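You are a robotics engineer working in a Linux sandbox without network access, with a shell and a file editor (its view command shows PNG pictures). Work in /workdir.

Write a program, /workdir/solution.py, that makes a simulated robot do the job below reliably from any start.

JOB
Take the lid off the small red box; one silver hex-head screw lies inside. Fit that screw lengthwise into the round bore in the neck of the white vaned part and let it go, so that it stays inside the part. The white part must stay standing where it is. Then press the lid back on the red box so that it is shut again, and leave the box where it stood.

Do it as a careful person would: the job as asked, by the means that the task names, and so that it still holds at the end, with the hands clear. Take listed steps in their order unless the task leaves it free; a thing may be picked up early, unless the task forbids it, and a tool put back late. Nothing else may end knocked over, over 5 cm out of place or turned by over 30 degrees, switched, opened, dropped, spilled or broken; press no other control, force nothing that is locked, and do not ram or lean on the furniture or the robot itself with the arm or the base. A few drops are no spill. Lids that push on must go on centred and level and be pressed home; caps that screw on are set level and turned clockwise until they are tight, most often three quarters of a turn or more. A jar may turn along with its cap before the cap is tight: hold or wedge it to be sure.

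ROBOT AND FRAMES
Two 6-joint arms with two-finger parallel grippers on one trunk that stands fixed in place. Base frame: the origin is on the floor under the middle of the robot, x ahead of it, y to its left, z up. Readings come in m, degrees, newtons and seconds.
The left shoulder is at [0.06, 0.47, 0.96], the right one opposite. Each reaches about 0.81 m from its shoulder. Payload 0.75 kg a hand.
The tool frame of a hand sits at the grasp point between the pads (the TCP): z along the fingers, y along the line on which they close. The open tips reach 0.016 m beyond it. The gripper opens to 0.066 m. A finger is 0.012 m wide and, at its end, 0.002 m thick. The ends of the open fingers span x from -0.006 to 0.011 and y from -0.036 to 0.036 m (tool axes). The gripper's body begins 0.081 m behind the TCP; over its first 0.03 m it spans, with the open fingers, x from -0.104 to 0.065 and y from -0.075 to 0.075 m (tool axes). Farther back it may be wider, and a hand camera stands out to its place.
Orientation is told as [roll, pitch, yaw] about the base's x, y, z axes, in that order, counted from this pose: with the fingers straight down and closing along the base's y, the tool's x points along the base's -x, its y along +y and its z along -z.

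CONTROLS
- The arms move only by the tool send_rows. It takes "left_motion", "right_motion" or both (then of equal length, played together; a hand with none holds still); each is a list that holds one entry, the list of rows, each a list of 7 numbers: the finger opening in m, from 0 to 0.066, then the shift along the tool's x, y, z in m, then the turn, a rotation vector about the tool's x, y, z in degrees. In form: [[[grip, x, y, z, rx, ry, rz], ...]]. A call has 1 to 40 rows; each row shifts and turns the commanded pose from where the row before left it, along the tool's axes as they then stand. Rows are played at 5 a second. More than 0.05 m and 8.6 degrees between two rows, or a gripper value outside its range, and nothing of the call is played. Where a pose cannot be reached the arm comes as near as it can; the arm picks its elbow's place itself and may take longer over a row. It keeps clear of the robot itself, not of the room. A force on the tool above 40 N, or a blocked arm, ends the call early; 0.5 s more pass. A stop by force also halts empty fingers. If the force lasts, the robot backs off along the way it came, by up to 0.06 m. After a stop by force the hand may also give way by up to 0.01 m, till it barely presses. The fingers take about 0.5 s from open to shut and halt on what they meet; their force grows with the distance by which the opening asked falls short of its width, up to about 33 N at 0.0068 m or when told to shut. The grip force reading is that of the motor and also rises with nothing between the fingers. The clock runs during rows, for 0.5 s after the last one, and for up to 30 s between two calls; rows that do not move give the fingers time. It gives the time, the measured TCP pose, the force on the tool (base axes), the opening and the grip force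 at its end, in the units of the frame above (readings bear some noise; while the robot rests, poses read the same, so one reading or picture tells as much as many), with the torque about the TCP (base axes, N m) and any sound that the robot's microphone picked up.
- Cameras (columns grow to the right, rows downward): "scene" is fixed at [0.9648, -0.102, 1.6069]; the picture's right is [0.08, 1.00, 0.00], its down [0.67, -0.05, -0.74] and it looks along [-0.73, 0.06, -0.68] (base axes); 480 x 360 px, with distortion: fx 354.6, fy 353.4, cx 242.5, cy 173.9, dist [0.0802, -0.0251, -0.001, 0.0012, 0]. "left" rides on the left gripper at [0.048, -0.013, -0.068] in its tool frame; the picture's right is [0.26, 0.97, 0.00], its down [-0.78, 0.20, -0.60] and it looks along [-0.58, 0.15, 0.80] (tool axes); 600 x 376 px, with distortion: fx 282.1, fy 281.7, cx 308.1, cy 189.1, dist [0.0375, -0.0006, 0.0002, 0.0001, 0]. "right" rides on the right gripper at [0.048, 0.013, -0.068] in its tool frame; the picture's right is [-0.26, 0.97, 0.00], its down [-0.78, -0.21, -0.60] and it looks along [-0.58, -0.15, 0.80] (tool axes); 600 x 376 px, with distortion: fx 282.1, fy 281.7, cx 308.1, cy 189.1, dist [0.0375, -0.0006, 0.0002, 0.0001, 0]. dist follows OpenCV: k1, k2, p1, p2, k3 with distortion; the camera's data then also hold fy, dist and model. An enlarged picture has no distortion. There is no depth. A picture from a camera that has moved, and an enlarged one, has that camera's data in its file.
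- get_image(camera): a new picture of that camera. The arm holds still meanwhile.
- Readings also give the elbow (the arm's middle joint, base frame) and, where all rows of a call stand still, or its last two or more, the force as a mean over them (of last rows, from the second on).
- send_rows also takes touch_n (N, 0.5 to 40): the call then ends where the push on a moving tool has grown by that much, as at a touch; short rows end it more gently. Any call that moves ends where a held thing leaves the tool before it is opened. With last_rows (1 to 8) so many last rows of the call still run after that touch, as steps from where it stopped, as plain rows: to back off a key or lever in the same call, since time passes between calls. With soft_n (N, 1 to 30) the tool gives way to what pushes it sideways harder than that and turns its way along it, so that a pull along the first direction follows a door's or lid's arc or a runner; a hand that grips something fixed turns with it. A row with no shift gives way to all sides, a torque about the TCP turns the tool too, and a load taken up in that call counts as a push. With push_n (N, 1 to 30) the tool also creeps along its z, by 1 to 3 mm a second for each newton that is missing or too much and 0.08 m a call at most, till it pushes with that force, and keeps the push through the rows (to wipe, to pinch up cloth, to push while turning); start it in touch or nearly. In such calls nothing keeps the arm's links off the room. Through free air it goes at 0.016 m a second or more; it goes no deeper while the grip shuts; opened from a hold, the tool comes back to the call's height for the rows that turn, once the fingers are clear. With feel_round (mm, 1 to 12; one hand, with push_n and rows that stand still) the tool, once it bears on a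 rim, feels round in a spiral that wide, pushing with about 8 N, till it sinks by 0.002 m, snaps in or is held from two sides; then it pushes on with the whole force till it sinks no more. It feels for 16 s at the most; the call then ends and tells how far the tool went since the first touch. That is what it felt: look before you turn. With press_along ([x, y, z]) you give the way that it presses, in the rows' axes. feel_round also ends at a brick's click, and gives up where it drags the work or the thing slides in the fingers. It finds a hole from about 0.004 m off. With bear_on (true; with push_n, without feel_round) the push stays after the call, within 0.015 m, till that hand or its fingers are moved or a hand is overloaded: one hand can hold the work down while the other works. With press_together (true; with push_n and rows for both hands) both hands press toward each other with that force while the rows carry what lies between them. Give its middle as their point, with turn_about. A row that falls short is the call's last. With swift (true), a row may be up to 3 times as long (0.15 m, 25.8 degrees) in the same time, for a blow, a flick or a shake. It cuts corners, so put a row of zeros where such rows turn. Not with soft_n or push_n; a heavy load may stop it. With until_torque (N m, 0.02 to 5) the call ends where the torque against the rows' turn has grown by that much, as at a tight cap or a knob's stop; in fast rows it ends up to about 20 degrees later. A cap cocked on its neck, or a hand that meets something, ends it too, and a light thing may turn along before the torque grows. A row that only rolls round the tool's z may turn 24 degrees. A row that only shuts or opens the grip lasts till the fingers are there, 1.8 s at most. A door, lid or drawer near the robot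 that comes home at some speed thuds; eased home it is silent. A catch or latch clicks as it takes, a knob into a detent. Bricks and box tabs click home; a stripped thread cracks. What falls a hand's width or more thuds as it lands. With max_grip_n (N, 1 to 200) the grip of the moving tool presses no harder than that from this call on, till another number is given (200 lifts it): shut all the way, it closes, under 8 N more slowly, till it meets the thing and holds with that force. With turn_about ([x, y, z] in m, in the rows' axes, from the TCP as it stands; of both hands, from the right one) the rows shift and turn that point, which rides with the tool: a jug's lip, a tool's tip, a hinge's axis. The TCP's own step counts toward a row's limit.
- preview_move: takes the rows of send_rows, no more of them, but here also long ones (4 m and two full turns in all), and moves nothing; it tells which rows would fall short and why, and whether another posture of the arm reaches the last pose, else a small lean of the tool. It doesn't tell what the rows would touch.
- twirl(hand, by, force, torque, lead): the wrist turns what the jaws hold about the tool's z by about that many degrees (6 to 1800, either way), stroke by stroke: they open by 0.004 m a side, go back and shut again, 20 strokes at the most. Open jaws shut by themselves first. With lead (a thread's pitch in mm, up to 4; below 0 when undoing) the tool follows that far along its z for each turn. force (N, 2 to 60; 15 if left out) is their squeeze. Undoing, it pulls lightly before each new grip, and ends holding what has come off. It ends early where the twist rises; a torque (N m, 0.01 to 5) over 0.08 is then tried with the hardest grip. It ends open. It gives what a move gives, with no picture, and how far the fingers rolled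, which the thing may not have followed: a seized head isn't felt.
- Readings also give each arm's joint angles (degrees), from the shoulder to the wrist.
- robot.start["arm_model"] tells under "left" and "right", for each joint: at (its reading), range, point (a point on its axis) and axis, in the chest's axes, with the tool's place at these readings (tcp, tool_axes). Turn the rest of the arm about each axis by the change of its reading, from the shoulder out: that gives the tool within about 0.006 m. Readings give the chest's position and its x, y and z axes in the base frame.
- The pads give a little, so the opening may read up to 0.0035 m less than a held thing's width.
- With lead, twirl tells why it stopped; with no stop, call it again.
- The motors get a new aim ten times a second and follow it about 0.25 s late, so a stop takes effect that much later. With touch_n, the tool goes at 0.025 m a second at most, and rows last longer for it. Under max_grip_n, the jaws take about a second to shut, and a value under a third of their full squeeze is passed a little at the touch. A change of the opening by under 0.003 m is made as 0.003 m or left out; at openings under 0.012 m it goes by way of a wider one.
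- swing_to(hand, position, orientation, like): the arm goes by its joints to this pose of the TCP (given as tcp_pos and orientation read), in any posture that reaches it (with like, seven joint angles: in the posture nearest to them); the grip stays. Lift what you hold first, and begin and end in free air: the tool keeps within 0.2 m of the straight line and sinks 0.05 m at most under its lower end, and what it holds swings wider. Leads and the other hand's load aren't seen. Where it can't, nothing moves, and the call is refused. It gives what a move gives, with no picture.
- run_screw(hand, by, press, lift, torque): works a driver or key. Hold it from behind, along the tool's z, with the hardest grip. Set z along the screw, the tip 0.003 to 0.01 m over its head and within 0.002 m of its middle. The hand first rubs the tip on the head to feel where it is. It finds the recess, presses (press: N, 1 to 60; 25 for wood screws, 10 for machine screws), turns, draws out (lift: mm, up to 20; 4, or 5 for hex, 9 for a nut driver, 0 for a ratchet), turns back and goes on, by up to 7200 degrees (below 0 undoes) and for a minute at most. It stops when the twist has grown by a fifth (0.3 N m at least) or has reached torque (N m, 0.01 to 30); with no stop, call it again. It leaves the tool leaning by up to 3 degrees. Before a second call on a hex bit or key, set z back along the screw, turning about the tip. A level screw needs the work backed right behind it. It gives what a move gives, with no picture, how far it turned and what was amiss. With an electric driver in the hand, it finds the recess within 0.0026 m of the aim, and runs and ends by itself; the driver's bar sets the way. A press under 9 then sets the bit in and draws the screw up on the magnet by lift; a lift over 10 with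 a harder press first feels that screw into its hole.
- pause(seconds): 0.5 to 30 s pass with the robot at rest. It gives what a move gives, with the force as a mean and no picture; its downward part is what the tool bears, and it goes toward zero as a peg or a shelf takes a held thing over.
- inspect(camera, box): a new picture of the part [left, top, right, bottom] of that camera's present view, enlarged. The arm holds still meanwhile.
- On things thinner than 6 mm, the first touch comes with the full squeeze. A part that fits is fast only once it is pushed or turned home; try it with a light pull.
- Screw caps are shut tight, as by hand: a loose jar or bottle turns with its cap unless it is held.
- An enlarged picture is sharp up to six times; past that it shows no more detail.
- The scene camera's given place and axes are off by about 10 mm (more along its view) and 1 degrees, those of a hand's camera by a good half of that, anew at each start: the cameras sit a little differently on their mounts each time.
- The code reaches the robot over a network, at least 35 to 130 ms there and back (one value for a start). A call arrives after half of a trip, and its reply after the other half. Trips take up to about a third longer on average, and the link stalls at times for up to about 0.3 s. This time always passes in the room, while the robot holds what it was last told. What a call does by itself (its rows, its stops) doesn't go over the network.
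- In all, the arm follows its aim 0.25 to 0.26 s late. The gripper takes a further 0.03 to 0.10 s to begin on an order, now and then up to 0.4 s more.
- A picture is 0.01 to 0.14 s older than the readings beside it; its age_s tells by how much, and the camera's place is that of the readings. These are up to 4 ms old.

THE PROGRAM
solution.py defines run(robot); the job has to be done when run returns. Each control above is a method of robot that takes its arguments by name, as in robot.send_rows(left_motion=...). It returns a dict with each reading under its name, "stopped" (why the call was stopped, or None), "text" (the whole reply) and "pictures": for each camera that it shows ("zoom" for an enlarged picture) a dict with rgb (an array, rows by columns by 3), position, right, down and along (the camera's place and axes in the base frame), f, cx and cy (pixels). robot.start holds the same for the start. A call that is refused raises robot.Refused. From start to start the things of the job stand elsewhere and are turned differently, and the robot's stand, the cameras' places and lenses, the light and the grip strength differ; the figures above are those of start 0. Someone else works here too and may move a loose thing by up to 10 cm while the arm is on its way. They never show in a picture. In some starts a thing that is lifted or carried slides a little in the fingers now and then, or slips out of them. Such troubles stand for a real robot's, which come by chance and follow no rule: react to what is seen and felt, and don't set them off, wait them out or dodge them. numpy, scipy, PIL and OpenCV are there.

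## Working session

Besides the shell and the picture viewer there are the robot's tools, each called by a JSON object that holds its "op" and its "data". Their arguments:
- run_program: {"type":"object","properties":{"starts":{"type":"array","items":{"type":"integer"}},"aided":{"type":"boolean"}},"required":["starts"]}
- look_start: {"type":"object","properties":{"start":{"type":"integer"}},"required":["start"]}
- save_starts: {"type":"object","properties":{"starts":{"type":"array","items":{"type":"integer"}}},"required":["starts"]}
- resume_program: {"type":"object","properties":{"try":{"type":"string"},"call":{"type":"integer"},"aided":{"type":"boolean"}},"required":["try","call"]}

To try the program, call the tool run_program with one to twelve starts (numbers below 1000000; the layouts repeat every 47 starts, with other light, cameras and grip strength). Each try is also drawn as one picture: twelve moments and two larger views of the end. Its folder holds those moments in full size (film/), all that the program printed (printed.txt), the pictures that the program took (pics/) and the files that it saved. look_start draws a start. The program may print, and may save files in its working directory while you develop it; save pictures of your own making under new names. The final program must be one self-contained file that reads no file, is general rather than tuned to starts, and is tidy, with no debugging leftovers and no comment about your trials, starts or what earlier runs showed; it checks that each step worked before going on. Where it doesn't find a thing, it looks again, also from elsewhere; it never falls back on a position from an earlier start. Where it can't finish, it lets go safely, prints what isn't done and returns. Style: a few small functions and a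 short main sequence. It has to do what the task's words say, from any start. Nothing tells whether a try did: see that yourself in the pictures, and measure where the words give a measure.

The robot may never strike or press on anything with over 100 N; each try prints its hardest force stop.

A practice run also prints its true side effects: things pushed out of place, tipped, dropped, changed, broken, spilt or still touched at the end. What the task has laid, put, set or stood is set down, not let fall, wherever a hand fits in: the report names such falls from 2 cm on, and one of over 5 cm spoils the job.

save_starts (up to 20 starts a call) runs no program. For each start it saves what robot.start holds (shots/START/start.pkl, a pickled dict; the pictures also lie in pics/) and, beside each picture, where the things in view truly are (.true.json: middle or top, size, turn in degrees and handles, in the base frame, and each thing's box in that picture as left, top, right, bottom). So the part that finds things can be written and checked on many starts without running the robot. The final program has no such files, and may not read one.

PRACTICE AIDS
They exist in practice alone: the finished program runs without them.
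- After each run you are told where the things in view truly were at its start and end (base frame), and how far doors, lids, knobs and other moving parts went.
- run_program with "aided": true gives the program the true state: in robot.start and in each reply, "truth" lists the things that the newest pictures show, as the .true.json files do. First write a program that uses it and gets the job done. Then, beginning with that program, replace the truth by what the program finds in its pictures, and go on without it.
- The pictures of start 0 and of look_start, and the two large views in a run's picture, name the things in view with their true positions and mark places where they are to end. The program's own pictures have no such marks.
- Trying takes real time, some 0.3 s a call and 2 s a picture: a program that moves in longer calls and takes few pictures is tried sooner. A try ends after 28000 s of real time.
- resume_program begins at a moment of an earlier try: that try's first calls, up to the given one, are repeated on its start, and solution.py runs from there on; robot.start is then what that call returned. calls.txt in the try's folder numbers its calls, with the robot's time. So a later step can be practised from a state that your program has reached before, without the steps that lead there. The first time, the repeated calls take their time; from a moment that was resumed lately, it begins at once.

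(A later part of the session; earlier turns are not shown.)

```bash
cd /workdir; grep -v "route\|streak\|mouth" runs/095_start4/printed.txt | sed 's/W~\?([^)]*)//' | cut -c1-170 | head -62; echo =====; grep -v "route\|streak\|mouth" runs/095_start6/printed.txt | cut -c1-200 | head -52
```

```text
 44 calibrated 10 1.31 [ 0.4 -0.3  0.5 -2.3  0.1  0.1] [ 1.5  0.3 -0.1 -2.9 -1.4 -1.5]
 44 done survey B(430.0 -64.0 802.0 y-90 t0) L(430.0 -64.0 835.0 y-90 t0) 
 44 plan right [ 42.1  40.6  99.3 -60.5 -32.9  74.4]
 46   located box right [-3.6  1.2] -0.2 [-0.1 -0.2  0.   0.9  0.3 -0. ] ('off', array([-2.3,  4.6]))
 51   at handle right [1.5 1.3 4.2]
 53   gripped lid 0.049 B(430.0 -62.0 803.0 y-90 t0) L(430.0 -62.0 836.0 y-90 t0) 
 58   located box left [3.9 2.5] -0.4 [-0.   0.1  0.1 -0.2  0.6 -0.1] ('off', array([1.6, 3. ]))
 64   pry from [ 1.5 56.6 36.5] B(433.0 -64.0 809.0 y-90 t0) L(433.0 -64.0 842.0 y-90 t0) 
 65   pry 4 rel [-2.1 -0.3 -1.8] A [ 1.1 -0.4  1.6] B(434.0 -64.0 811.0 y-90 t0) L(434.0 -64.0 844.0 y-90 t0) W(486.0 240.
 66   pry 6 rel [-1.2 -0.4  1.1] A [ 3.8 -3.1  2.2] B(437.0 -67.0 811.0 y-90 t1) L(437.0 -67.0 844.0 y-90 t1) W(486.0 240.
 67   pry 7 rel [ 0.1 -0.2  4.8] A [ 6.8 -5.9  2.4] B(440.0 -70.0 812.0 y-91 t1) L(440.0 -70.0 845.0 y-91 t1) W(486.0 240.
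 68   pry 8 rel [ 0.6 -0.6  5.5] A [ 7.5 -6.8  2.7] B(441.0 -71.0 812.0 y-91 t1) L(441.0 -71.0 845.0 y-91 t1) W(486.0 240.
 69   pry 8 rel [ 0.7 -0.4  5.9] A [ 8.  -7.3  2.9] B(442.0 -72.0 812.0 y-91 t1) L(441.0 -71.0 845.0 y-91 t1) W(486.0 240.
 70   pry 8 rel [ 0.8 -0.2  6.2] A [ 8.6 -7.8  3.2] B(442.0 -72.0 812.0 y-91 t1) L(442.0 -72.0 845.0 y-91 t1) W(486.0 240.
 71   pry 9 rel [ 1.  -0.5  6.8] A [ 9.7 -8.9  3.3] B(443.0 -73.0 813.0 y-91 t1) L(443.0 -73.0 845.0 y-91 t1) W(486.0 240.
 72   pry 9 rel [ 1.  -0.6  7. ] A [10.1 -9.3  3.6] B(444.0 -74.0 813.0 y-91 t1) L(443.0 -73.0 846.0 y-91 t1) W(486.0 240.
 73   pry 10 rel [ 1.1 -0.6  7. ] A [10.6 -9.8  3.9] B(444.0 -74.0 813.0 y-91 t1) L(444.0 -74.0 846.0 y-91 t1) W(486.0 240.
 74   pry 10 rel [ 1.1 -0.5  7. ] A [ 11.4 -10.5   4.1] B(445.0 -75.0 813.0 y-91 t1) L(444.0 -74.0 846.0 y-91 t1) W(486.0 240.
 75   pry 11 rel [ 1.2 -0.4  7. ] A [ 11.9 -11.    4.4] B(445.0 -75.0 814.0 y-91 t1) L(445.0 -75.0 847.0 y-91 t1) W(486.0 240.
 76   pry 12 rel [ 1.4 -0.4  6.9] A [ 12.1 -11.5   4.8] B(446.0 -76.0 814.0 y-91 t1) L(445.0 -75.0 847.0 y-91 t1) W(486.0 240.
 79   lifted B(433.0 -60.0 815.0 y-90 t0) L(433.0 -61.0 848.0 y-90 t0) 
take_lid_off: the lid did not come off
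 82      B(434.0 -58.0 819.0 y-90 t1) L(434.0 -58.0 852.0 y-90 t1) 
 89 plan right [ 41.5  40.5  99.5 -61.9 -33.6  75. ]
 91   located box right [-0.6  3.4] 0.5 [ 0.1 -0.2  0.   0.8  0.2  0. ] ('off', array([-3. ,  5.4]))
 96   at handle right [0.4 0.4 1.4]
 98   gripped lid 0.049 B(434.0 -57.0 803.0 y-90 t0) L(434.0 -57.0 835.0 y-90 t0) 
103   located box left [5.2 0. ] -0.6 [ 0.  -0.2  0.1 -0.2  1.   0. ] ('off', array([2.2, 3.5]))
109   pry from [-0.3 57.3 34.3] B(435.0 -59.0 808.0 y-90 t0) L(435.0 -59.0 841.0 y-90 t0) 
110   pry 4 rel [-1.6  0.2 -1.1] A [ 0.7 -0.6  1.1] B(436.0 -60.0 809.0 y-90 t0) L(436.0 -60.0 842.0 y-90 t0) W(486.0 240.
111   pry 6 rel [-0.6 -0.2  0.7] A [ 2.9 -3.   1.9] B(438.0 -63.0 809.0 y-91 t1) L(438.0 -62.0 842.0 y-91 t1) W(486.0 240.
112   pry 7 rel [-0.3 -0.3  3.2] A [ 5.2 -5.9  2.3] B(441.0 -66.0 810.0 y-91 t1) L(441.0 -65.0 843.0 y-91 t1) W(486.0 240.
113   pry 8 rel [ 1.  -0.4  6.1] A [ 7.3 -8.1  2.8] B(443.0 -68.0 810.0 y-91 t1) L(443.0 -67.0 843.0 y-91 t1) W(486.0 240.
114   pry 8 rel [ 0.9 -0.6  6.5] A [ 8.3 -8.7  3.1] B(444.0 -69.0 811.0 y-91 t1) L(444.0 -68.0 844.0 y-91 t1) W(486.0 240.
115   pry 8 rel [ 1.5 -0.4  7.3] A [ 9.1 -9.8  3.3] B(445.0 -70.0 811.0 y-91 t1) L(445.0 -69.0 844.0 y-91 t1) W(486.0 240.
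116   pry 9 rel [ 1.6 -0.4  7.6] A [  9.9 -10.5   3.8] B(446.0 -70.0 811.0 y-91 t1) L(445.0 -70.0 844.0 y-91 t1) W(486.0 240.
117   pry 9 rel [ 1.6 -0.2  8.1] A [ 10.8 -11.4   4.1] B(447.0 -71.0 812.0 y-92 t1) L(446.0 -71.0 845.0 y-92 t1) W(486.0 240.
118   pry 10 rel [1.7 0.  8.2] A [ 11.3 -12.2   4.5] B(447.0 -72.0 812.0 y-92 t1) L(447.0 -71.0 845.0 y-92 t1) W(486.0 240.
119   pry 10 rel [ 2.  -0.5  8.8] A [ 11.9 -12.5   4.9] B(448.0 -73.0 812.0 y-92 t1) L(447.0 -72.0 845.0 y-92 t1) W(486.0 240.
120   pry 11 rel [ 1.9 -0.2  9.5] A [ 13.  -13.6   5.1] B(449.0 -74.0 813.0 y-92 t2) L(448.0 -73.0 846.0 y-92 t2) W(486.0 240.
121   pry 12 rel [ 1.9 -0.2  9.6] A [ 13.6 -14.    5.3] B(449.0 -74.0 813.0 y-92 t2) L(449.0 -73.0 846.0 y-92 t2) W(486.0 240.
124   lifted B(436.0 -57.0 814.0 y-90 t0) L(436.0 -57.0 847.0 y-90 t0) 
take_lid_off: the lid did not come off
127      B(437.0 -55.0 817.0 y-90 t1) L(436.0 -55.0 850.0 y-90 t1) 
134 plan right [ 40.7  40.7  99.1 -63.2 -34.   75.7]
136   located box right [-2.6  2. ] 0.2 [-0.  -0.2  0.   0.8  0.3  0. ] ('off', array([-2.3,  4.5]))
141   at handle right [0.4 0.1 1.4]
143   gripped lid 0.049 B(436.0 -55.0 802.0 y-90 t0) L(436.0 -55.0 835.0 y-90 t0) 
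148   located box left [ 4.2 -0.4] -0.4 [-0.1 -0.1  0.1 -0.3  0.8 -0.3] ('off', array([1.9, 3. ]))
154   pry from [-0.9 57.1 34.5] B(437.0 -58.0 806.0 y-90 t0) L(437.0 -58.0 839.0 y-90 t0) 
155   pry 4 rel [-2.6 -0.1 -1.7] A [ 1.4 -0.8  1.6] B(439.0 -59.0 807.0 y-90 t0) L(439.0 -59.0 840.0 y-90 t0) W(486.0 240.
156   pry 6 rel [-2.7 -0.3  0.1] A [ 4.4 -2.9  1.7] B(442.0 -61.0 807.0 y-91 t1) L(442.0 -61.0 840.0 y-91 t1) W(486.0 240.
157   pry 7 rel [-1.  -0.5  4.6] A [ 7.8 -6.1  2.1] B(445.0 -65.0 808.0 y-91 t1) L(445.0 -64.0 841.0 y-91 t1) W(486.0 240.
158   pry 8 rel [-0.2 -0.3  5.9] A [ 9.1 -7.5  2.4] B(447.0 -66.0 808.0 y-91 t1) L(446.0 -65.0 841.0 y-91 t1) W(486.0 240.
159   pry 8 rel [ 0.  -0.1  6.8] A [ 9.7 -8.8  2.5] B(448.0 -67.0 808.0 y-91 t1) L(447.0 -67.0 841.0 y-91 t1) W(486.0 240.
160   pry 8 rel [ 0.1 -0.5  7.2] A [10.2 -9.4  2.6] B(448.0 -68.0 808.0 y-91 t1) L(448.0 -67.0 841.0 y-91 t1) W(486.0 240.
161   pry 9 rel [ 0.5 -0.3  7.5] A [ 10.7 -10.2   3. ] B(449.0 -69.0 809.0 y-91 t1) L(448.0 -68.0 841.0 y-91 t1) W(486.0 240.
162   pry 9 rel [ 0.4 -0.2  7.6] A [ 11.5 -10.8   3.4] B(449.0 -69.0 809.0 y-91 t1) L(449.0 -69.0 842.0 y-91 t1) W(486.0 240.
163   pry 10 rel [ 0.6 -0.4  7.6] A [ 12.  -11.3   3.9] B(450.0 -70.0 809.0 y-91 t1) L(449.0 -69.0 842.0 y-91 t1) W(486.0 240.
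164   pry 10 rel [ 0.8 -0.7  7.7] A [ 12.8 -12.2   4.6] B(451.0 -71.0 810.0 y-91 t1) L(450.0 -70.0 843.0 y-91 t1) W(486.0 240.
165   pry 11 rel [ 0.8 -0.8  7.8] A [ 13.1 -12.5   4.9] B(451.0 -71.0 811.0 y-91 t1) L(451.0 -71.0 843.0 y-91 t1) W(486.0 240.
166   pry 12 rel [ 0.8 -0.3  7.5] A [ 14.2 -13.4   5.8] B(452.0 -72.0 811.0 y-92 t2) L(452.0 -71.0 844.0 y-92 t2) W(486.0 240.
=====
 47 calibrated 10 2.31 [ 0.9 -0.1  0.7 -3.8 -2.4 -2.2] [-0.5 -0.1 -0.3  1.  -0.3 -3.3]
 47 done survey B(430.0 -24.0 802.0 y-90 t0) L~(430.0 -24.0 835.0 y-90 t0) W(465.0 121.0 860.0 y-125 t0)
 47 plan left [ 28.2  40.2 100.5 -88.  -51.  105.8]
 51   located box left [2.5 0. ] -0.7 [ 0.1  0.1 -0.  -0.4 -0.2  0.1] ('off', array([8.8, 3.6]))
 56   at handle left [-0.1 -0.8  1.5]
 58   gripped lid 0.049 B(429.0 -27.0 803.0 y-90 t0) L(429.0 -26.0 836.0 y-90 t0) W(405.0 125.0 860.0 y-126 t0)
 61   located box right [-3.9 -2.1] -0.6 [-0.  -0.3  0.3 -0.2 -0.2  1.8] ('off', array([6.9, 4.5]))
 67   pry from [  0.9 -56.4  34.5] B(433.0 -20.0 805.0 y-90 t1) L(433.0 -21.0 838.0 y-90 t1) W(405.0 125.0 860.0 y-126 t0)
 68   pry 4 rel [-2.7 -0.1 -0.8] A [1.3 1.3 0.9] B(434.0 -19.0 806.0 y-90 t1) L(434.0 -20.0 839.0 y-90 t1) W(405.0 125.
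   TEXT 69 heard: pop
 69   pry 6 rel [-2.9  1.7 -1. ] A [3.1 2.5 2.5] B(436.0 -16.0 805.0 y-91 t2) L(436.0 -18.0 840.0 y-90 t1) W(405.0 125.
 73   lifted B(436.0 -17.0 802.0 y-91 t0) L(430.0 -26.0 867.0 y-91 t0) S(436.0 -1.0 793.0 y-91 t0) W(405.0 125.0 860.0 y-126 t0)
 77 held lid [-2.8  0.2 -3.8] [0.4 0.  0.3] [0.1 0.1 0.2]
 79   lid laid [-80. 160.] B(436.0 -17.0 802.0 y-91 t0) L(353.0 132.0 794.0 y-92 t5) S(436.0 -1.0 793.0 y-91 t0) W(443.0 122.0 860.0 y-122 t0)
 82 done take_lid_off B(436.0 -17.0 802.0 y-91 t0) L(354.0 131.0 790.0 y-92 t0) S(436.0 -1.0 793.0 y-91 t0) W(443.0 122.0 860.0 y-122 t0)
 85 screw True [-0.3 15.6] -1.7 B(436.0 -17.0 802.0 y-91 t0) L(354.0 131.0 790.0 y-92 t0) S(436.0 -1.0 793.0 y-91 t0) W(443.0 122.0 860.0 y-122 t0)
 91   located box right [11.5  6.4] 0.0 [-0.2  0.   0.1 -0.3  0.1 -0. ] ('off', array([ 6.1, -1.2]))
 98   at screw right -1 [-0.2  0.5 -0.2] B(436.0 -17.0 802.0 y-91 t0) L(354.0 131.0 790.0 y-92 t0) S(436.0 -2.0 793.0 y-91 t0) W(443.0 122.0 860.0 y-122 t0)
101   gripped screw 0.0087 B(429.0 -17.0 802.0 y-91 t0) L(354.0 131.0 790.0 y-92 t0) S(435.0 -2.0 793.0 y-94 t0) W(443.0 122.0 860.0 y-122 t0)
   TEXT 102 stopped in row 7 (right hand): the held thing left the tool; the commanded pose is now the measured one
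fit_screw: stopped in row 7 (right hand): the held thing left the tool; the commanded pose is now the measured one
102      B(429.0 -17.0 802.0 y-91 t0) L(354.0 131.0 790.0 y-92 t0) S(438.0 -17.0 793.0 y-84 t0) W(443.0 122.0 860.0 y-122 t0)
109 screw True [9.5 1.3] 5.1 B(429.0 -17.0 802.0 y-91 t0) L(354.0 131.0 790.0 y-92 t0) S(438.0 -17.0 793.0 y-84 t0) W(443.0 122.0 860.0 y-122 t0)
113   located box right [-4.  -4.7] 0.3 [-0.1 -0.2  0.2  0.2  1.1 -0. ] ('off', array([ 1.1, -5.3]))
118   at screw right 1 [0.9 0.3 0.9] B(428.0 -19.0 802.0 y-91 t0) L(354.0 131.0 790.0 y-92 t0) S(437.0 -18.0 793.0 y-84 t0) W(443.0 122.0 860.0 y-122 t0)
121   gripped screw 0.0087 B(428.0 -18.0 802.0 y-91 t0) L(354.0 131.0 790.0 y-92 t0) S(440.0 -17.0 793.0 y-86 t3) W(443.0 122.0 860.0 y-122 t0)
130   over bore 0.008 B(428.0 -18.0 802.0 y-91 t0) L(354.0 131.0 790.0 y-92 t0) S(443.0 125.0 982.0 y-136 t89) W(443.0 122.0 860.0 y-122 t0)
132   in bore 0.0087 [-1.  -1.2 -8.8] B(428.0 -18.0 802.0 y-91 t0) L(354.0 131.0 790.0 y-92 t0) S(441.0 122.0 951.0 y-128 t88) W(443.0 122.0 860.0 y-122 t0)
fit_screw: the screw did not enter the bore
133      B(428.0 -18.0 802.0 y-91 t0) L(354.0 131.0 790.0 y-92 t0) S(441.0 122.0 951.0 y-128 t88) W(443.0 122.0 860.0 y-122 t0)
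fit_screw: the bore is not to be seen
143      B(428.0 -18.0 802.0 y-91 t0) L(354.0 131.0 790.0 y-92 t0) S(388.0 51.0 968.0 y-103 t71) W(443.0 122.0 860.0 y-122 t0)
162   over bore 0.008 B(428.0 -18.0 802.0 y-91 t0) L(354.0 131.0 790.0 y-92 t0) S(444.0 128.0 974.0 y74 t96) W(443.0 122.0 860.0 y-122 t0)
163   in bore 0.0084 [-0.2 -0.6 -0.2] B(428.0 -18.0 802.0 y-91 t0) L(354.0 131.0 790.0 y-92 t0) S(444.0 129.0 956.0 y71 t96) W(443.0 122.0 860.0 y-122 t0)
fit_screw: the right hand does not reach
168      B(428.0 -18.0 802.0 y-91 t0) L(354.0 131.0 790.0 y-92 t0) S(441.0 126.0 835.0 y160 t85) W(443.0 122.0 860.0 y-122 t0)
fit_screw: the left hand does not reach
195      B(428.0 -18.0 802.0 y-91 t0) L(354.0 131.0 790.0 y-92 t0) S~(441.0 126.0 835.0 y160 t85) W(443.0 122.0 860.0 y-122 t0)
fit_screw: the left hand does not reach
220      B(428.0 -18.0 802.0 y-91 t0) L(354.0 131.0 790.0 y-92 t0) S~(441.0 126.0 835.0 y160 t85) W(443.0 122.0 860.0 y-122 t0)
Not done: fit_screw
cpu 20 sim 611.4 calls 222
```

```bash
cd /workdir; grep -v "route\|streak\|mouth" runs/095_start4/printed.txt | sed 's/W~\?([^)]*)\?//' | cut -c1-150 | sed -n '68,84p'; for f in $(grep -l "heard: pop" runs/0[7-9]*/printed.txt); do echo "== $f"; grep -B3 -A1 "heard: pop" $f | cut -c1-170; done | head -150
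```

```text
186   at handle right [0.6 0.  1.1]
188   gripped lid 0.049 B(439.0 -54.0 803.0 y-90 t0) L(439.0 -54.0 835.0 y-90 t0) 
193   located box left [ 3.9 -1.4] -0.4 [ 0.1 -0.1  0.1 -0.2  0.6 -0.1] ('off', array([-0.3,  2.1]))
199   pry from [-0.  57.5 33.1] B(440.0 -57.0 805.0 y-90 t0) L(440.0 -57.0 837.0 y-90 t0) 
200   pry 4 rel [ 0.9 -0.3  1.7] A [ 1.9 -1.8  0.6] B(442.0 -59.0 805.0 y-90 t1) L(442.0 -58.0 838.0 y-90 t1) 
201   pry 6 rel [ 2.  -0.3  5.1] A [ 4.9 -4.2  1.3] B(445.0 -61.0 806.0 y-91 t1) L(445.0 -61.0 839.0 y-91 t1) 
   TEXT 202 heard: pop
202   pry 7 rel [ 2.2 -2.   5.7] A [ 7.1 -6.3  3.8] B(447.0 -65.0 802.0 y-91 t0) L(447.0 -63.0 841.0 y-91 t1) 
206   lifted B(447.0 -67.0 802.0 y-91 t0) L(440.0 -55.0 867.0 y-90 t1) 
210 held lid [ 0.5  0.2 -0.5] [ 0.3 -0.   0.6] [0.1 0.2 0.3]
212   lid laid [  -0. -160.] B(447.0 -67.0 802.0 y-91 t0) L(440.0 -216.0 790.0 y-90 t1) 
215 done take_lid_off B(447.0 -67.0 802.0 y-91 t0) L(440.0 -216.0 790.0 y-90 t0) 
217 screw True [-1.   2.4] -1.2 B(447.0 -67.0 802.0 y-91 t0) L(440.0 -216.0 790.0 y-90 t0) S(447.0 -63.0 793.0 y-90 t0) 
223   located box left [18.  -0.8] 1.1 [-0.1  0.1 -0.1 -0.4 -0.2 -0.2] ('off', array([2.4, 3.1]))
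230   at screw left 1 [ 0.4 -1.6  1.3] B(447.0 -70.0 802.0 y-91 t0) L(440.0 -216.0 790.0 y-90 t0) S(446.0 -66.0 793.0 y-90 t0) 
233   gripped screw 0.0083 B(441.0 -69.0 802.0 y-90 t0) L(440.0 -216.0 790.0 y-90 t0) S(445.0 -66.0 793.0 y-94 t0) 
241   over bore 0.014 B(441.0 -69.0 802.0 y-90 t0) L(440.0 -216.0 790.0 y-90 t0) S(484.0 241.0 978.0 y61 t91) 
== runs/071_start2/printed.txt
1 (0, 0, -4) (0, 0, 0) A [ 0.1 -0.1  0. ] B [-0.5  0.1  0.1] b(435 112 803 y-90 t1) l(435 111 836 y-90 t1)  
2 (0, 6, 0) (0, 6, 0) A [ 3.3 -0.   2.3] B [-0.7  1.8  1.6] b(438 113 804 y-96 t1) l(438 111 838 y-90 t1) heard: pop 
== runs/078_start2/printed.txt
1 (0, 2, 10) (0, 0, 6) A [-1.4 -1.5  4.1] B [-2.7  1.6  3.3] f [-12.  16.  -7.] [ 12.   6. -11.] b(433 113 807 y-90 t1) l(433 113 840 y-90 t1)  
2 (0, 0, 0) (0, 0, -4) A [ 3.4 -6.4  5.6] B [3.9 7.1 9.6] f [-6. 16. -3.] [-13. -26.   1.] b(438 119 802 y-90 t0) l(438 118 841 y-90 t1) heard: pop 
time_s: 203.8
== runs/083_start5/printed.txt
1 (0, 0, 24) (0, 0, 28) A [-4.8 -2.   7.5] B [-7.8  3.1  3.4] f [ 0.  3. -9.] [ 11.   8. -10.] b(430 121 811 y-90 t2) l(430 121 844 y-90 t2)  
2 (0, 0, 0) (0, 0, 3) A [  3.4 -10.3  12.9] B [ 5.5 12.8 22.2] f [ 2.  8. -4.] [-16. -27.   4.] b(434 130 802 y-88 t0) l(438 129 849 y-89 t2) heard: pop 
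== runs/084_start5/printed.txt
7 (0, 0, 0) (0, 0, 0.5) A [ 5.9 -5.8  2.7] B [ 9.3  5.7 13.7] f [ 5.  3. -7.] [ -8. -18.   1.] b(436 128 814 y-89 t2) l(436 127 847 y-89 t2)  
8 (0, 0, 0) (0, 0, 0.5) A [ 6.8 -7.2  3.1] B [11.6  6.9 16.1] f [ 6.  3. -6.] [-10. -20.   2.] b(437 129 814 y-89 t2) l(437 128 847 y-89 t2)  
9 (0, 0, 0) (0, 0, 0.5) A [ 7.2 -7.7  3.4] B [12.1  7.4 17.2] f [ 6.  4. -6.] [-10. -20.   2.] b(437 130 815 y-89 t2) l(438 128 847 y-89 t2)  
10 (0, 0, 0) (0, 0, 0.5) A [ 7.4 -7.6  3.8] B [12.   8.1 17.4] f [ 5.  4. -6.] [-11. -22.   2.] b(437 130 812 y-89 t1) l(438 129 848 y-89 t2) heard: pop 
== runs/086_start1/printed.txt
1 (0, 0, 6) (0, 0, 8) A [-1.4 -1.1  0.9] B [-3.4  1.2 -1.7] f [-4. -6. -5.] [-3.  7. -2.] b(381 -114 803 y-90 t1) l(381 -114 836 y-90 t1)  
2 (0, 0, 0) (0, 0, 3) A [-0.2 -3.   1.3] B [-0.8  3.7  0.4] f [ 0. -5. -3.] [-6. 16.  0.] b(382 -116 804 y-90 t1) l(382 -116 837 y-90 t1)  
3 (0, 0, 0) (0, 0, 3) A [ 2.3 -5.7  1.6] B [3.  7.1 4.6] f [-0. -7. -1.] [-8. 22.  1.] b(385 -120 803 y-89 t0) l(385 -119 837 y-90 t1) heard: pop 
== runs/092_start1/printed.txt
 62   located box left [3.9 1.3] 1.1 [0.1 0.  0.1 0.2 0.1 0.3] ('off', array([ 3.8, -2.9]))
 68   pry from [-0.1 57.  34.4] B(355.0 -111.0 806.0 y-89 t0) L(355.0 -111.0 839.0 y-89 t0) W(433.0 131.0 860.0 y160 t0)
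 69   pry 4 rel [ 0.2 -0.3 -0.2] A [ 1.1 -0.8  0.4] B(357.0 -112.0 806.0 y-89 t0) L(357.0 -112.0 839.0 y-89 t0) W(433.0 131.0 860.0 y160 t0)
   TEXT 70 heard: pop
 70   pry 6 rel [ 0.7 -9.  -1.3] A [0.3 2.  4. ] B(357.0 -118.0 802.0 y-88 t0) L(356.0 -109.0 843.0 y-89 t1) W(433.0 131.0 860.0 y160 t0)
== runs/092_start6/printed.txt
 57   gripped 0.049 B(430.0 -25.0 803.0 y-90 t0) L(430.0 -25.0 835.0 y-90 t0) W(444.0 205.0 860.0 y-124 t0)
 60   located box right [-5.2  0.3] 0.1 [-0.  -0.2  0.4 -0.2 -0.1  1.4] ('off', array([4.6, 4.2]))
 66   pry from [ -0.7 -55.6  34.7] B(434.0 -18.0 805.0 y-89 t1) L(434.0 -18.0 838.0 y-89 t1) W(444.0 205.0 860.0 y-124 t0)
   TEXT 67 heard: pop
 67   pry 4 rel [-3.6 11.3 -7.5] A [-2.6 -5.5  7.5] B(434.0 -12.0 802.0 y-90 t0) L(431.0 -24.0 846.0 y-90 t0) W(444.0 205.0 860.0 y-124 t0)
== runs/095_start0/printed.txt
 53     route right 3
 56   located box right [14.2  3.8] -1.1 [ 0.   0.4  0.   0.2 -0.5 -0.1] ('off', array([-2.8,  4.5]))
 62   pry from [ -0.2 -57.   34.9] B(434.0 77.0 806.0 y-90 t1) L(434.0 76.0 839.0 y-90 t1) W(367.0 327.0 860.0 y79 t0)
   TEXT 63 heard: pop
 63   pry 4 rel [0.7 3.6 1.2] A [-0.1 -0.3  2.8] B(433.0 80.0 802.0 y-88 t0) L(434.0 76.0 841.0 y-90 t1) W(367.0 327.0 
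== runs/095_start2/printed.txt
 56     route right 4
 59   located box right [-15.6   2.6] -0.8 [-0.2  0.7  0.6  0.4 -2.5  0.7] ('off', array([-9.4, -0.8]))
 64   pry from [ -0.4 -56.6  33.7] B(432.0 117.0 805.0 y-90 t1) L(433.0 117.0 838.0 y-90 t1) W(466.0 252.0 860.0 y-6 t0)
   TEXT 65 heard: pop
 65   pry 4 rel [-0.4  0.5  2.7] A [2.6 2.1 1.8] B(435.0 119.0 802.0 y-90 t0) L(435.0 119.0 839.0 y-90 t1) W(466.0 252.
== runs/095_start3/printed.txt
 84   pry from [-0.9 57.  35.8] B(464.0 -198.0 806.0 y-69 t1) L(463.0 -197.0 839.0 y-69 t1) W(512.0 6.0 860.0 y-34 t0)
 85   pry 4 rel [-0.2 -0.5  0.1] A [ 1.2 -1.7  0.7] B(465.0 -199.0 807.0 y-69 t1) L(465.0 -199.0 840.0 y-69 t1) W(512.0 6.
 86   pry 6 rel [-0.2 -0.5  0.7] A [ 2.2 -3.3  1.2] B(466.0 -201.0 807.0 y-69 t1) L(466.0 -201.0 840.0 y-69 t1) W(512.0 6.
   TEXT 87 heard: pop
 87   pry 7 rel [ 0.1 -1.7  1.4] A [ 3.1 -3.9  1.6] B(468.0 -205.0 803.0 y-72 t1) L(466.0 -201.0 841.0 y-70 t1) W(512.0 6.
== runs/095_start4/printed.txt
199   pry from [-0.  57.5 33.1] B(440.0 -57.0 805.0 y-90 t0) L(440.0 -57.0 837.0 y-90 t0) W(486.0 240.0 860.0 y27 t0)
200   pry 4 rel [ 0.9 -0.3  1.7] A [ 1.9 -1.8  0.6] B(442.0 -59.0 805.0 y-90 t1) L(442.0 -58.0 838.0 y-90 t1) W(486.0 240.
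201   pry 6 rel [ 2.  -0.3  5.1] A [ 4.9 -4.2  1.3] B(445.0 -61.0 806.0 y-91 t1) L(445.0 -61.0 839.0 y-91 t1) W(486.0 240.
   TEXT 202 heard: pop
202   pry 7 rel [ 2.2 -2.   5.7] A [ 7.1 -6.3  3.8] B(447.0 -65.0 802.0 y-91 t0) L(447.0 -63.0 841.0 y-91 t1) W(486.0 240.
== runs/095_start5/printed.txt
 71   pry from [ -0.8 -57.5  32.5] B(432.0 119.0 807.0 y-90 t1) L(432.0 119.0 840.0 y-90 t1) W(420.0 259.0 860.0 y60 t0)
 72   pry 4 rel [-1.9 -0.2 -0.4] A [0.5 1.1 0.6] B(433.0 120.0 808.0 y-90 t1) L(433.0 120.0 840.0 y-90 t1) W(420.0 259.
 73   pry 6 rel [-0.1 -0.5  6.3] A [3.3 4.9 0.9] B(436.0 124.0 808.0 y-89 t1) L(436.0 123.0 841.0 y-89 t1) W(420.0 259.
   TEXT 74 heard: pop
 74   pry 7 rel [ 1.6 -0.3 10.3] A [6.  7.7 3.1] B(438.0 125.0 802.0 y-89 t0) L(439.0 126.0 843.0 y-89 t1) W(420.0 259.
== runs/095_start6/printed.txt
 61   located box right [-3.9 -2.1] -0.6 [-0.  -0.3  0.3 -0.2 -0.2  1.8] ('off', array([6.9, 4.5]))
 67   pry from [  0.9 -56.4  34.5] B(433.0 -20.0 805.0 y-90 t1) L(433.0 -21.0 838.0 y-90 t1) W(405.0 125.0 860.0 y-126 t0)
 68   pry 4 rel [-2.7 -0.1 -0.8] A [1.3 1.3 0.9] B(434.0 -19.0 806.0 y-90 t1) L(434.0 -20.0 839.0 y-90 t1) W(405.0 125.
   TEXT 69 heard: pop
 69   pry 6 rel [-2.9  1.7 -1. ] A [3.1 2.5 2.5] B(436.0 -16.0 805.0 y-91 t2) L(436.0 -18.0 840.0 y-90 t1) W(405.0 125.
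```

```bash
cd /workdir; grep -L "heard: pop" runs/0[5-9]*/printed.txt | tr '\n' ' '; echo; grep -l "heard: pop" runs/0[0-6]*/printed.txt | tr '\n' ' '; ls -t dev/*.py | head -30 | tr '\n' ' '
```

```text
runs/050_start1/printed.txt runs/051_start1/printed.txt runs/052_start1/printed.txt runs/053_start1/printed.txt runs/054_start1/printed.txt runs/055_start1/printed.txt runs/056_start1/printed.txt runs/062_start1/printed.txt runs/064_start1/printed.txt runs/065_start1/printed.txt runs/067_start2/printed.txt runs/067_start3/printed.txt runs/067_start4/printed.txt runs/067_start5/printed.txt runs/068_start2/printed.txt runs/069_start5/printed.txt runs/070_start3/printed.txt runs/072_start5/printed.txt runs/073_start3/printed.txt runs/074_start5/printed.txt runs/075_start3/printed.txt runs/076_start5/printed.txt runs/077_start1/printed.txt runs/079_start1/printed.txt runs/080_start5/printed.txt runs/081_start1/printed.txt runs/082_start1/printed.txt runs/085_start3/printed.txt runs/087_start4/printed.txt runs/088_start4/printed.txt runs/089_start4/printed.txt runs/090_start25/printed.txt runs/091_start25/printed.txt runs/092_start0/printed.txt runs/092_start2/printed.txt runs/092_start3/printed.txt runs/092_start5/printed.txt runs/093_start1/printed.txt runs/094_start1/printed.txt runs/096_start3/printed.txt runs/097_start3/printed.txt 
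runs/009_start1/printed.txt runs/015_start1/printed.txt runs/017_start1/printed.txt runs/022_start1/printed.txt runs/030_start1/printed.txt runs/031_start1/printed.txt runs/032_start1/printed.txt runs/035_start1/printed.txt runs/036_start1/printed.txt runs/037_start1/printed.txt runs/038_start1/printed.txt runs/039_start1/printed.txt runs/046_start1/printed.txt runs/057_start1/printed.txt runs/058_start1/printed.txt runs/059_start1/printed.txt runs/060_start1/printed.txt runs/061_start1/printed.txt runs/063_start1/printed.txt runs/066_start1/printed.txt runs/067_start0/printed.txt runs/067_start6/printed.txt dev/o6.py dev/o5.py dev/o4.py dev/o3.py dev/t.py dev/o2.py dev/o1.py dev/p2.py dev/off.py dev/debug.py dev/tipfit.py dev/x1.py dev/x0.py dev/c1.py dev/rs.py dev/ed.py dev/d2.py dev/d1.py dev/lk.py dev/b7.py dev/b6.py dev/b5.py dev/b4.py dev/b3.py dev/b2.py dev/b1.py dev/t_collect.py dev/e15.py dev/lib1.py dev/e14.py 
```

```bash
cd /workdir; for r in 052 055 056 057 058 059 060 061 062 063; do echo "=== $r"; tail -n 22 runs/${r}_start1/solution.py | awk '/^def run/{p=1} p' | cut -c1-210 | tail -12; grep -v "^left_\|^right_\|^chest\|^time_s" runs/${r}_start1/printed.txt | tail -7 | cut -c1-190; done
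```

```text
=== 052
    cell=ready(robot,(OPEN,0),False); B,A=cell.hands
    B.settle(B.q)
    w=0.03; d=np.array([1,-1,0])/2**.5
    corner=np.array([-BOX[0],BOX[1],0.026])
    hold=tip_at(pointing(-45,52,0),corner+d*(w/2))
    print(np.degrees(B.posture(cell.box@hold)), cell.gap(body(B,B.posture(cell.box@hold),w)), cell.beside(B)(body(B,B.posture(cell.box@hold),w)))
    locate(cell,B,'box',hold[:3,:3],0.2)
    B.jaws(w+0.008)
    B.move(cell.box@shifted(hold,-0.03*d),trim=1)
    B.move(cell.box@shifted(hold,-0.003*d),0.005,trim=1)
    note('at',(B.pose-cell.box@hold)[:3,3]*1e3,B.width,state())
    B.look(); W.get_image(camera='scene')
[ 67.3  39.9  94.7  76.2 -17.9 -61.3] 0.03001030021537409 0.005878932366189256
  4   located box left [ 9.1 12.6] 1.6 [ 0.1  0.4 -0.2  0.2  0.2  1.7] ('off', array([ 9.1, 13.6]))
  9 at [-2.5  0.3 -0.1] 0.0384 B(381.0 -111.0 803.0 y-90 t0) L(381.0 -111.0 836.0 y-90 t0) W(433.0 131.0 860.0 y160 t0)
=== 055
def run(robot):
    x=X(robot)
    robot.get_image(camera='left'); robot.get_image(camera='right')
    for i in range(10):
        if x.go(l=(0,0,2)): break
    robot.get_image(camera='left')
 l (0, 0, 2) r (0, 0, 0) |L [-1.5 -0.5 -1.5] [-0.5  3.6 -4.1] |R [ 0.1 -0.5  0. ] [ 0.5 -1.5  0.4] w0.0 g20 box(383 -113 803 y-90 t0) lid(383 -113 835 y-90 t0) [] 
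 l (0, 0, 2) r (0, 0, 0) |L [-1.9 -0.5 -1.8] [ 2.6  1.2 -4.9] |R [ 0.1 -0.5  0. ] [ 0.8 -1.4 -0.1] w0.0 g20 box(383 -113 803 y-90 t0) lid(383 -113 835 y-90 t0) [] 
 l (0, 0, 2) r (0, 0, 0) |L [-2.4 -0.6 -2.2] [ 3.1 -1.4 -6.2] |R [ 0.1 -0.5  0. ] [ 1.3 -1.4  0.3] w0.0 g20 box(383 -113 803 y-90 t0) lid(383 -113 835 y-90 t0) [] 
 l (0, 0, 2) r (0, 0, 0) |L [-2.9 -0.6 -2.5] [ 3.1 -2.  -8.9] |R [ 0.1 -0.5  0. ] [ 1.  -1.7  0.4] w0.0 g20 box(383 -113 803 y-90 t0) lid(383 -113 835 y-90 t0) [] 
 l (0, 0, 2) r (0, 0, 0) |L [-3.8 -0.4 -2.8] [  5.9  -7.4 -11. ] |R [ 0.  -0.5  0. ] [ 1.  -0.9  0.4] w0.0 g20 box(383 -113 803 y-90 t0) lid(383 -113 835 y-90 t0) [] 
 l (0, 0, 2) r (0, 0, 0) |L [-3.8 -0.6 -1.3] [  5.2  -7.4 -11.3] |R [ 0.  -0.5  0. ] [ 2.  -1.6  0.6] w0.0 g20 box(383 -113 803 y-90 t0) lid(383 -113 835 y-90 t0) [] 
 l (0, 0, 2) r (0, 0, 0) |L [-3.8 -0.5 -0.2] [  5.8  -7.  -10.5] |R [ 0.  -0.5  0. ] [ 1.5 -2.4  0.7] w0.0 g20 box(383 -113 803 y-90 t0) lid(383 -113 835 y-90 t0) [] 
=== 056
def run(robot):
    x=X(robot)
    x.go(l=(4,-3,0))
    for i in range(10):
        if x.go(l=(0,0,2)): break
    robot.get_image(camera='left')
 l (0, 0, 2) r (0, 0, 0) |L [ 2.6 -0.5  4. ] [  1.    1.5 -10.8] |R [ 0.1 -0.4  0. ] [ 0.1 -2.6 -0.1] w0.0 g20 box(383 -114 803 y-90 t0) lid(383 -114 836 y-90 t0) [] 
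 l (0, 0, 2) r (0, 0, 0) |L [ 2.7 -0.8  5.8] [ 0.8  0.8 -9.6] |R [ 0.1 -0.4  0. ] [ 0.6 -2.7  0.3] w0.0 g20 box(383 -114 803 y-90 t0) lid(383 -114 836 y-90 t0) [] 
 l (0, 0, 2) r (0, 0, 0) |L [ 3.2 -0.9  8.4] [  3.6  -3.4 -11.3] |R [ 0.1 -0.5  0. ] [ 0.4 -3.5 -0.9] w0.0 g21 box(383 -114 803 y-90 t0) lid(383 -114 836 y-90 t0) [] 
 l (0, 0, 2) r (0, 0, 0) |L [ 3.5 -0.7 10.8] [  2.9  -0.6 -10.5] |R [ 0.  -0.4  0. ] [ 0.9 -2.9 -0.6] w0.0 g20 box(383 -114 803 y-90 t0) lid(383 -114 836 y-90 t0) [] 
 l (0, 0, 2) r (0, 0, 0) |L [ 3.5 -0.5 11.1] [  5.4  -3.  -12.5] |R [ 0.  -0.4  0.1] [ 0.7 -2.2 -0.5] w0.0 g21 box(383 -114 803 y-90 t0) lid(383 -114 836 y-90 t0) [] 
 l (0, 0, 2) r (0, 0, 0) |L [ 3.4 -0.4 11.2] [  5.8  -4.8 -13.2] |R [-0.1 -0.3  0.1] [ 0.5 -2.8 -0.6] w0.0 g21 box(383 -114 803 y-90 t0) lid(383 -114 836 y-90 t0) [] 
 l (0, 0, 2) r (0, 0, 0) |L [ 3.2 -0.4 11.2] [  7.   -7.6 -14. ] |R [-0.3 -0.1  0.2] [-0.5 -1.6  0. ] w0.0 g20 box(382 -114 803 y-90 t0) lid(382 -114 836 y-90 t0) [] 
=== 057
def run(robot):
    x=X(robot)
    for i in range(4):
        if x.go(pad=10): break
 l (0, 0, 0) r (0, 0, 0) |L [ 0.  -0.3 -0.2] [-4.2 12.2  5.1] |R [0.2 0.6 0.6] [ -5.7 -10.6  -0.1] w0.0 g20 box(384 -114 803 y-89 t0) lid(384 -113 837 y-90 t0) ['heard: pop'] 
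=== 058
def run(robot):
    x=X(robot)
    for i in range(8):
        if x.go(r=(0,0,0.5)): break
 l (0, 0, 0) r (0, 0, 0.5) |L [-0.1 -0.2  0. ] [-6.  12.6  5.1] |R [0.2 0.4 0.3] [ -7.2 -13.   -0.6] w0.0 g20 box(384 -114 803 y-90 t0) lid(384 -113 837 y-90 t0) ['heard: pop'] 
=== 059
def run(robot):
    x=X(robot)
    for i in range(8):
        if x.go(l=(0,-0.5,0)): break
 l (0, -0.5, 0) r (0, 0, 0) |L [ 0.2  0.  -0.2] [-6.7 16.3  5.6] |R [0.2 0.1 0.1] [ -7.8 -13.9  -0.6] w0.0 g20 box(384 -114 804 y-90 t0) lid(384 -114 837 y-90 t0) [] 
 l (0, -0.5, 0) r (0, 0, 0) |L [-0.1 -0.4 -0.2] [-6.2 14.6  5.7] |R [0.3 0.5 0.4] [ -6.4 -12.3  -0.2] w0.0 g21 box(384 -114 803 y-90 t0) lid(384 -113 837 y-90 t0) ['heard: pop'] 
=== 060
def run(robot):
    x=X(robot)
    for i in range(8):
        if x.go(r=(0,0.7,-1.5)): break
 l (0, 0, 0) r (0, 0.7, -1.5) |L [-0.1 -0.2  0. ] [-5.1 13.2  5. ] |R [0.5 0.6 0.8] [ -9.4 -16.1  -0.5] w0.0 g21 box(384 -114 803 y-89 t0) lid(384 -113 837 y-90 t0) ['heard: pop'] 
=== 061
def run(robot):
    x=X(robot)
    for i in range(5):
        if x.go(pad=15): break
 l (0, 0, 0) r (0, 0, 0) |L [ 0.  -0.5 -0.1] [-5.3 12.3  4. ] |R [1.  0.5 1.2] [ -8.3 -11.6   0.4] w0.0 g20 box(384 -114 803 y-89 t0) lid(384 -114 837 y-90 t0) ['heard: pop'] 
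=== 062
def run(robot):
    x=X(robot)
    for i in range(6):
        if x.go(r=(0,0,1)): break
 l (0, 0, 0) r (0, 0, 1) |L [ 0.1 -0.1  0.1] [-5.6 13.8  5.3] |R [ 0.2 -0.2  0.8] [ -6.7 -10.9  -0.8] w0.0 g21 box(383 -114 804 y-90 t0) lid(383 -114 836 y-90 t0) [] 
 l (0, 0, 0) r (0, 0, 1) |L [ 0.1 -0.2  0. ] [-4.7 12.6  4. ] |R [ 0.3 -0.3  0.9] [ -6.4 -10.6  -0.4] w0.0 g20 box(383 -114 804 y-90 t0) lid(383 -114 837 y-90 t0) [] 
 l (0, 0, 0) r (0, 0, 1) |L [ 0.1 -0.4  0. ] [-5.1 10.9  4.7] |R [ 0.2 -0.5  1.1] [ -7.2 -10.9  -0.7] w0.0 g20 box(383 -114 804 y-90 t1) lid(383 -114 837 y-90 t0) [] 
 l (0, 0, 0) r (0, 0, 1) |L [ 0.  -0.4  0. ] [-4.  11.3  4.3] |R [ 0.  -0.6  1.3] [-5.  -8.1 -2.2] w0.0 g20 box(383 -115 804 y-90 t1) lid(383 -114 837 y-90 t1) [] 
 l (0, 0, 0) r (0, 0, 1) |L [-0.2 -0.6  0. ] [-5.3 10.7  3.8] |R [-0.2 -0.7  1.4] [-2.7 -7.8 -0.5] w0.0 g20 box(382 -115 804 y-90 t1) lid(383 -115 837 y-90 t1) [] 
 l (0, 0, 0) r (0, 0, 1) |L [-0.2 -0.7  0. ] [-3.9 10.2  3.5] |R [-0.2 -0.8  1.6] [-3.6 -6.8 -1.6] w0.0 g20 box(382 -115 804 y-90 t1) lid(383 -115 837 y-90 t1) [] 
=== 063
def run(robot):
    x=X(robot)
    for i in range(6):
        if x.go(l=(0,-1,0)): break
 l (0, -1, 0) r (0, 0, 0) |L [ 0.3  0.3 -0.7] [-7.7 20.1  6.7] |R [0.4 0.1 0.7] [ -9.9 -15.   -0.5] w0.0 g21 box(383 -114 804 y-90 t0) lid(383 -114 836 y-90 t0) [] 
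 l (0, -1, 0) r (0, 0, 0) |L [ 0.4  0.1 -0.6] [-7.2 18.8  5.8] |R [ 0.8 -0.1  0.8] [ -9.8 -14.   -0.4] w0.0 g20 box(384 -114 804 y-90 t0) lid(384 -114 837 y-90 t0) [] 
 l (0, -1, 0) r (0, 0, 0) |L [ 0.1 -0.8 -1.9] [-8.  20.2  7.3] |R [ 1.1 -0.1  1.2] [ -7.1 -13.1   0.5] w0.0 g20 box(384 -115 803 y-90 t0) lid(384 -114 837 y-90 t0) ['heard: pop'] 
```

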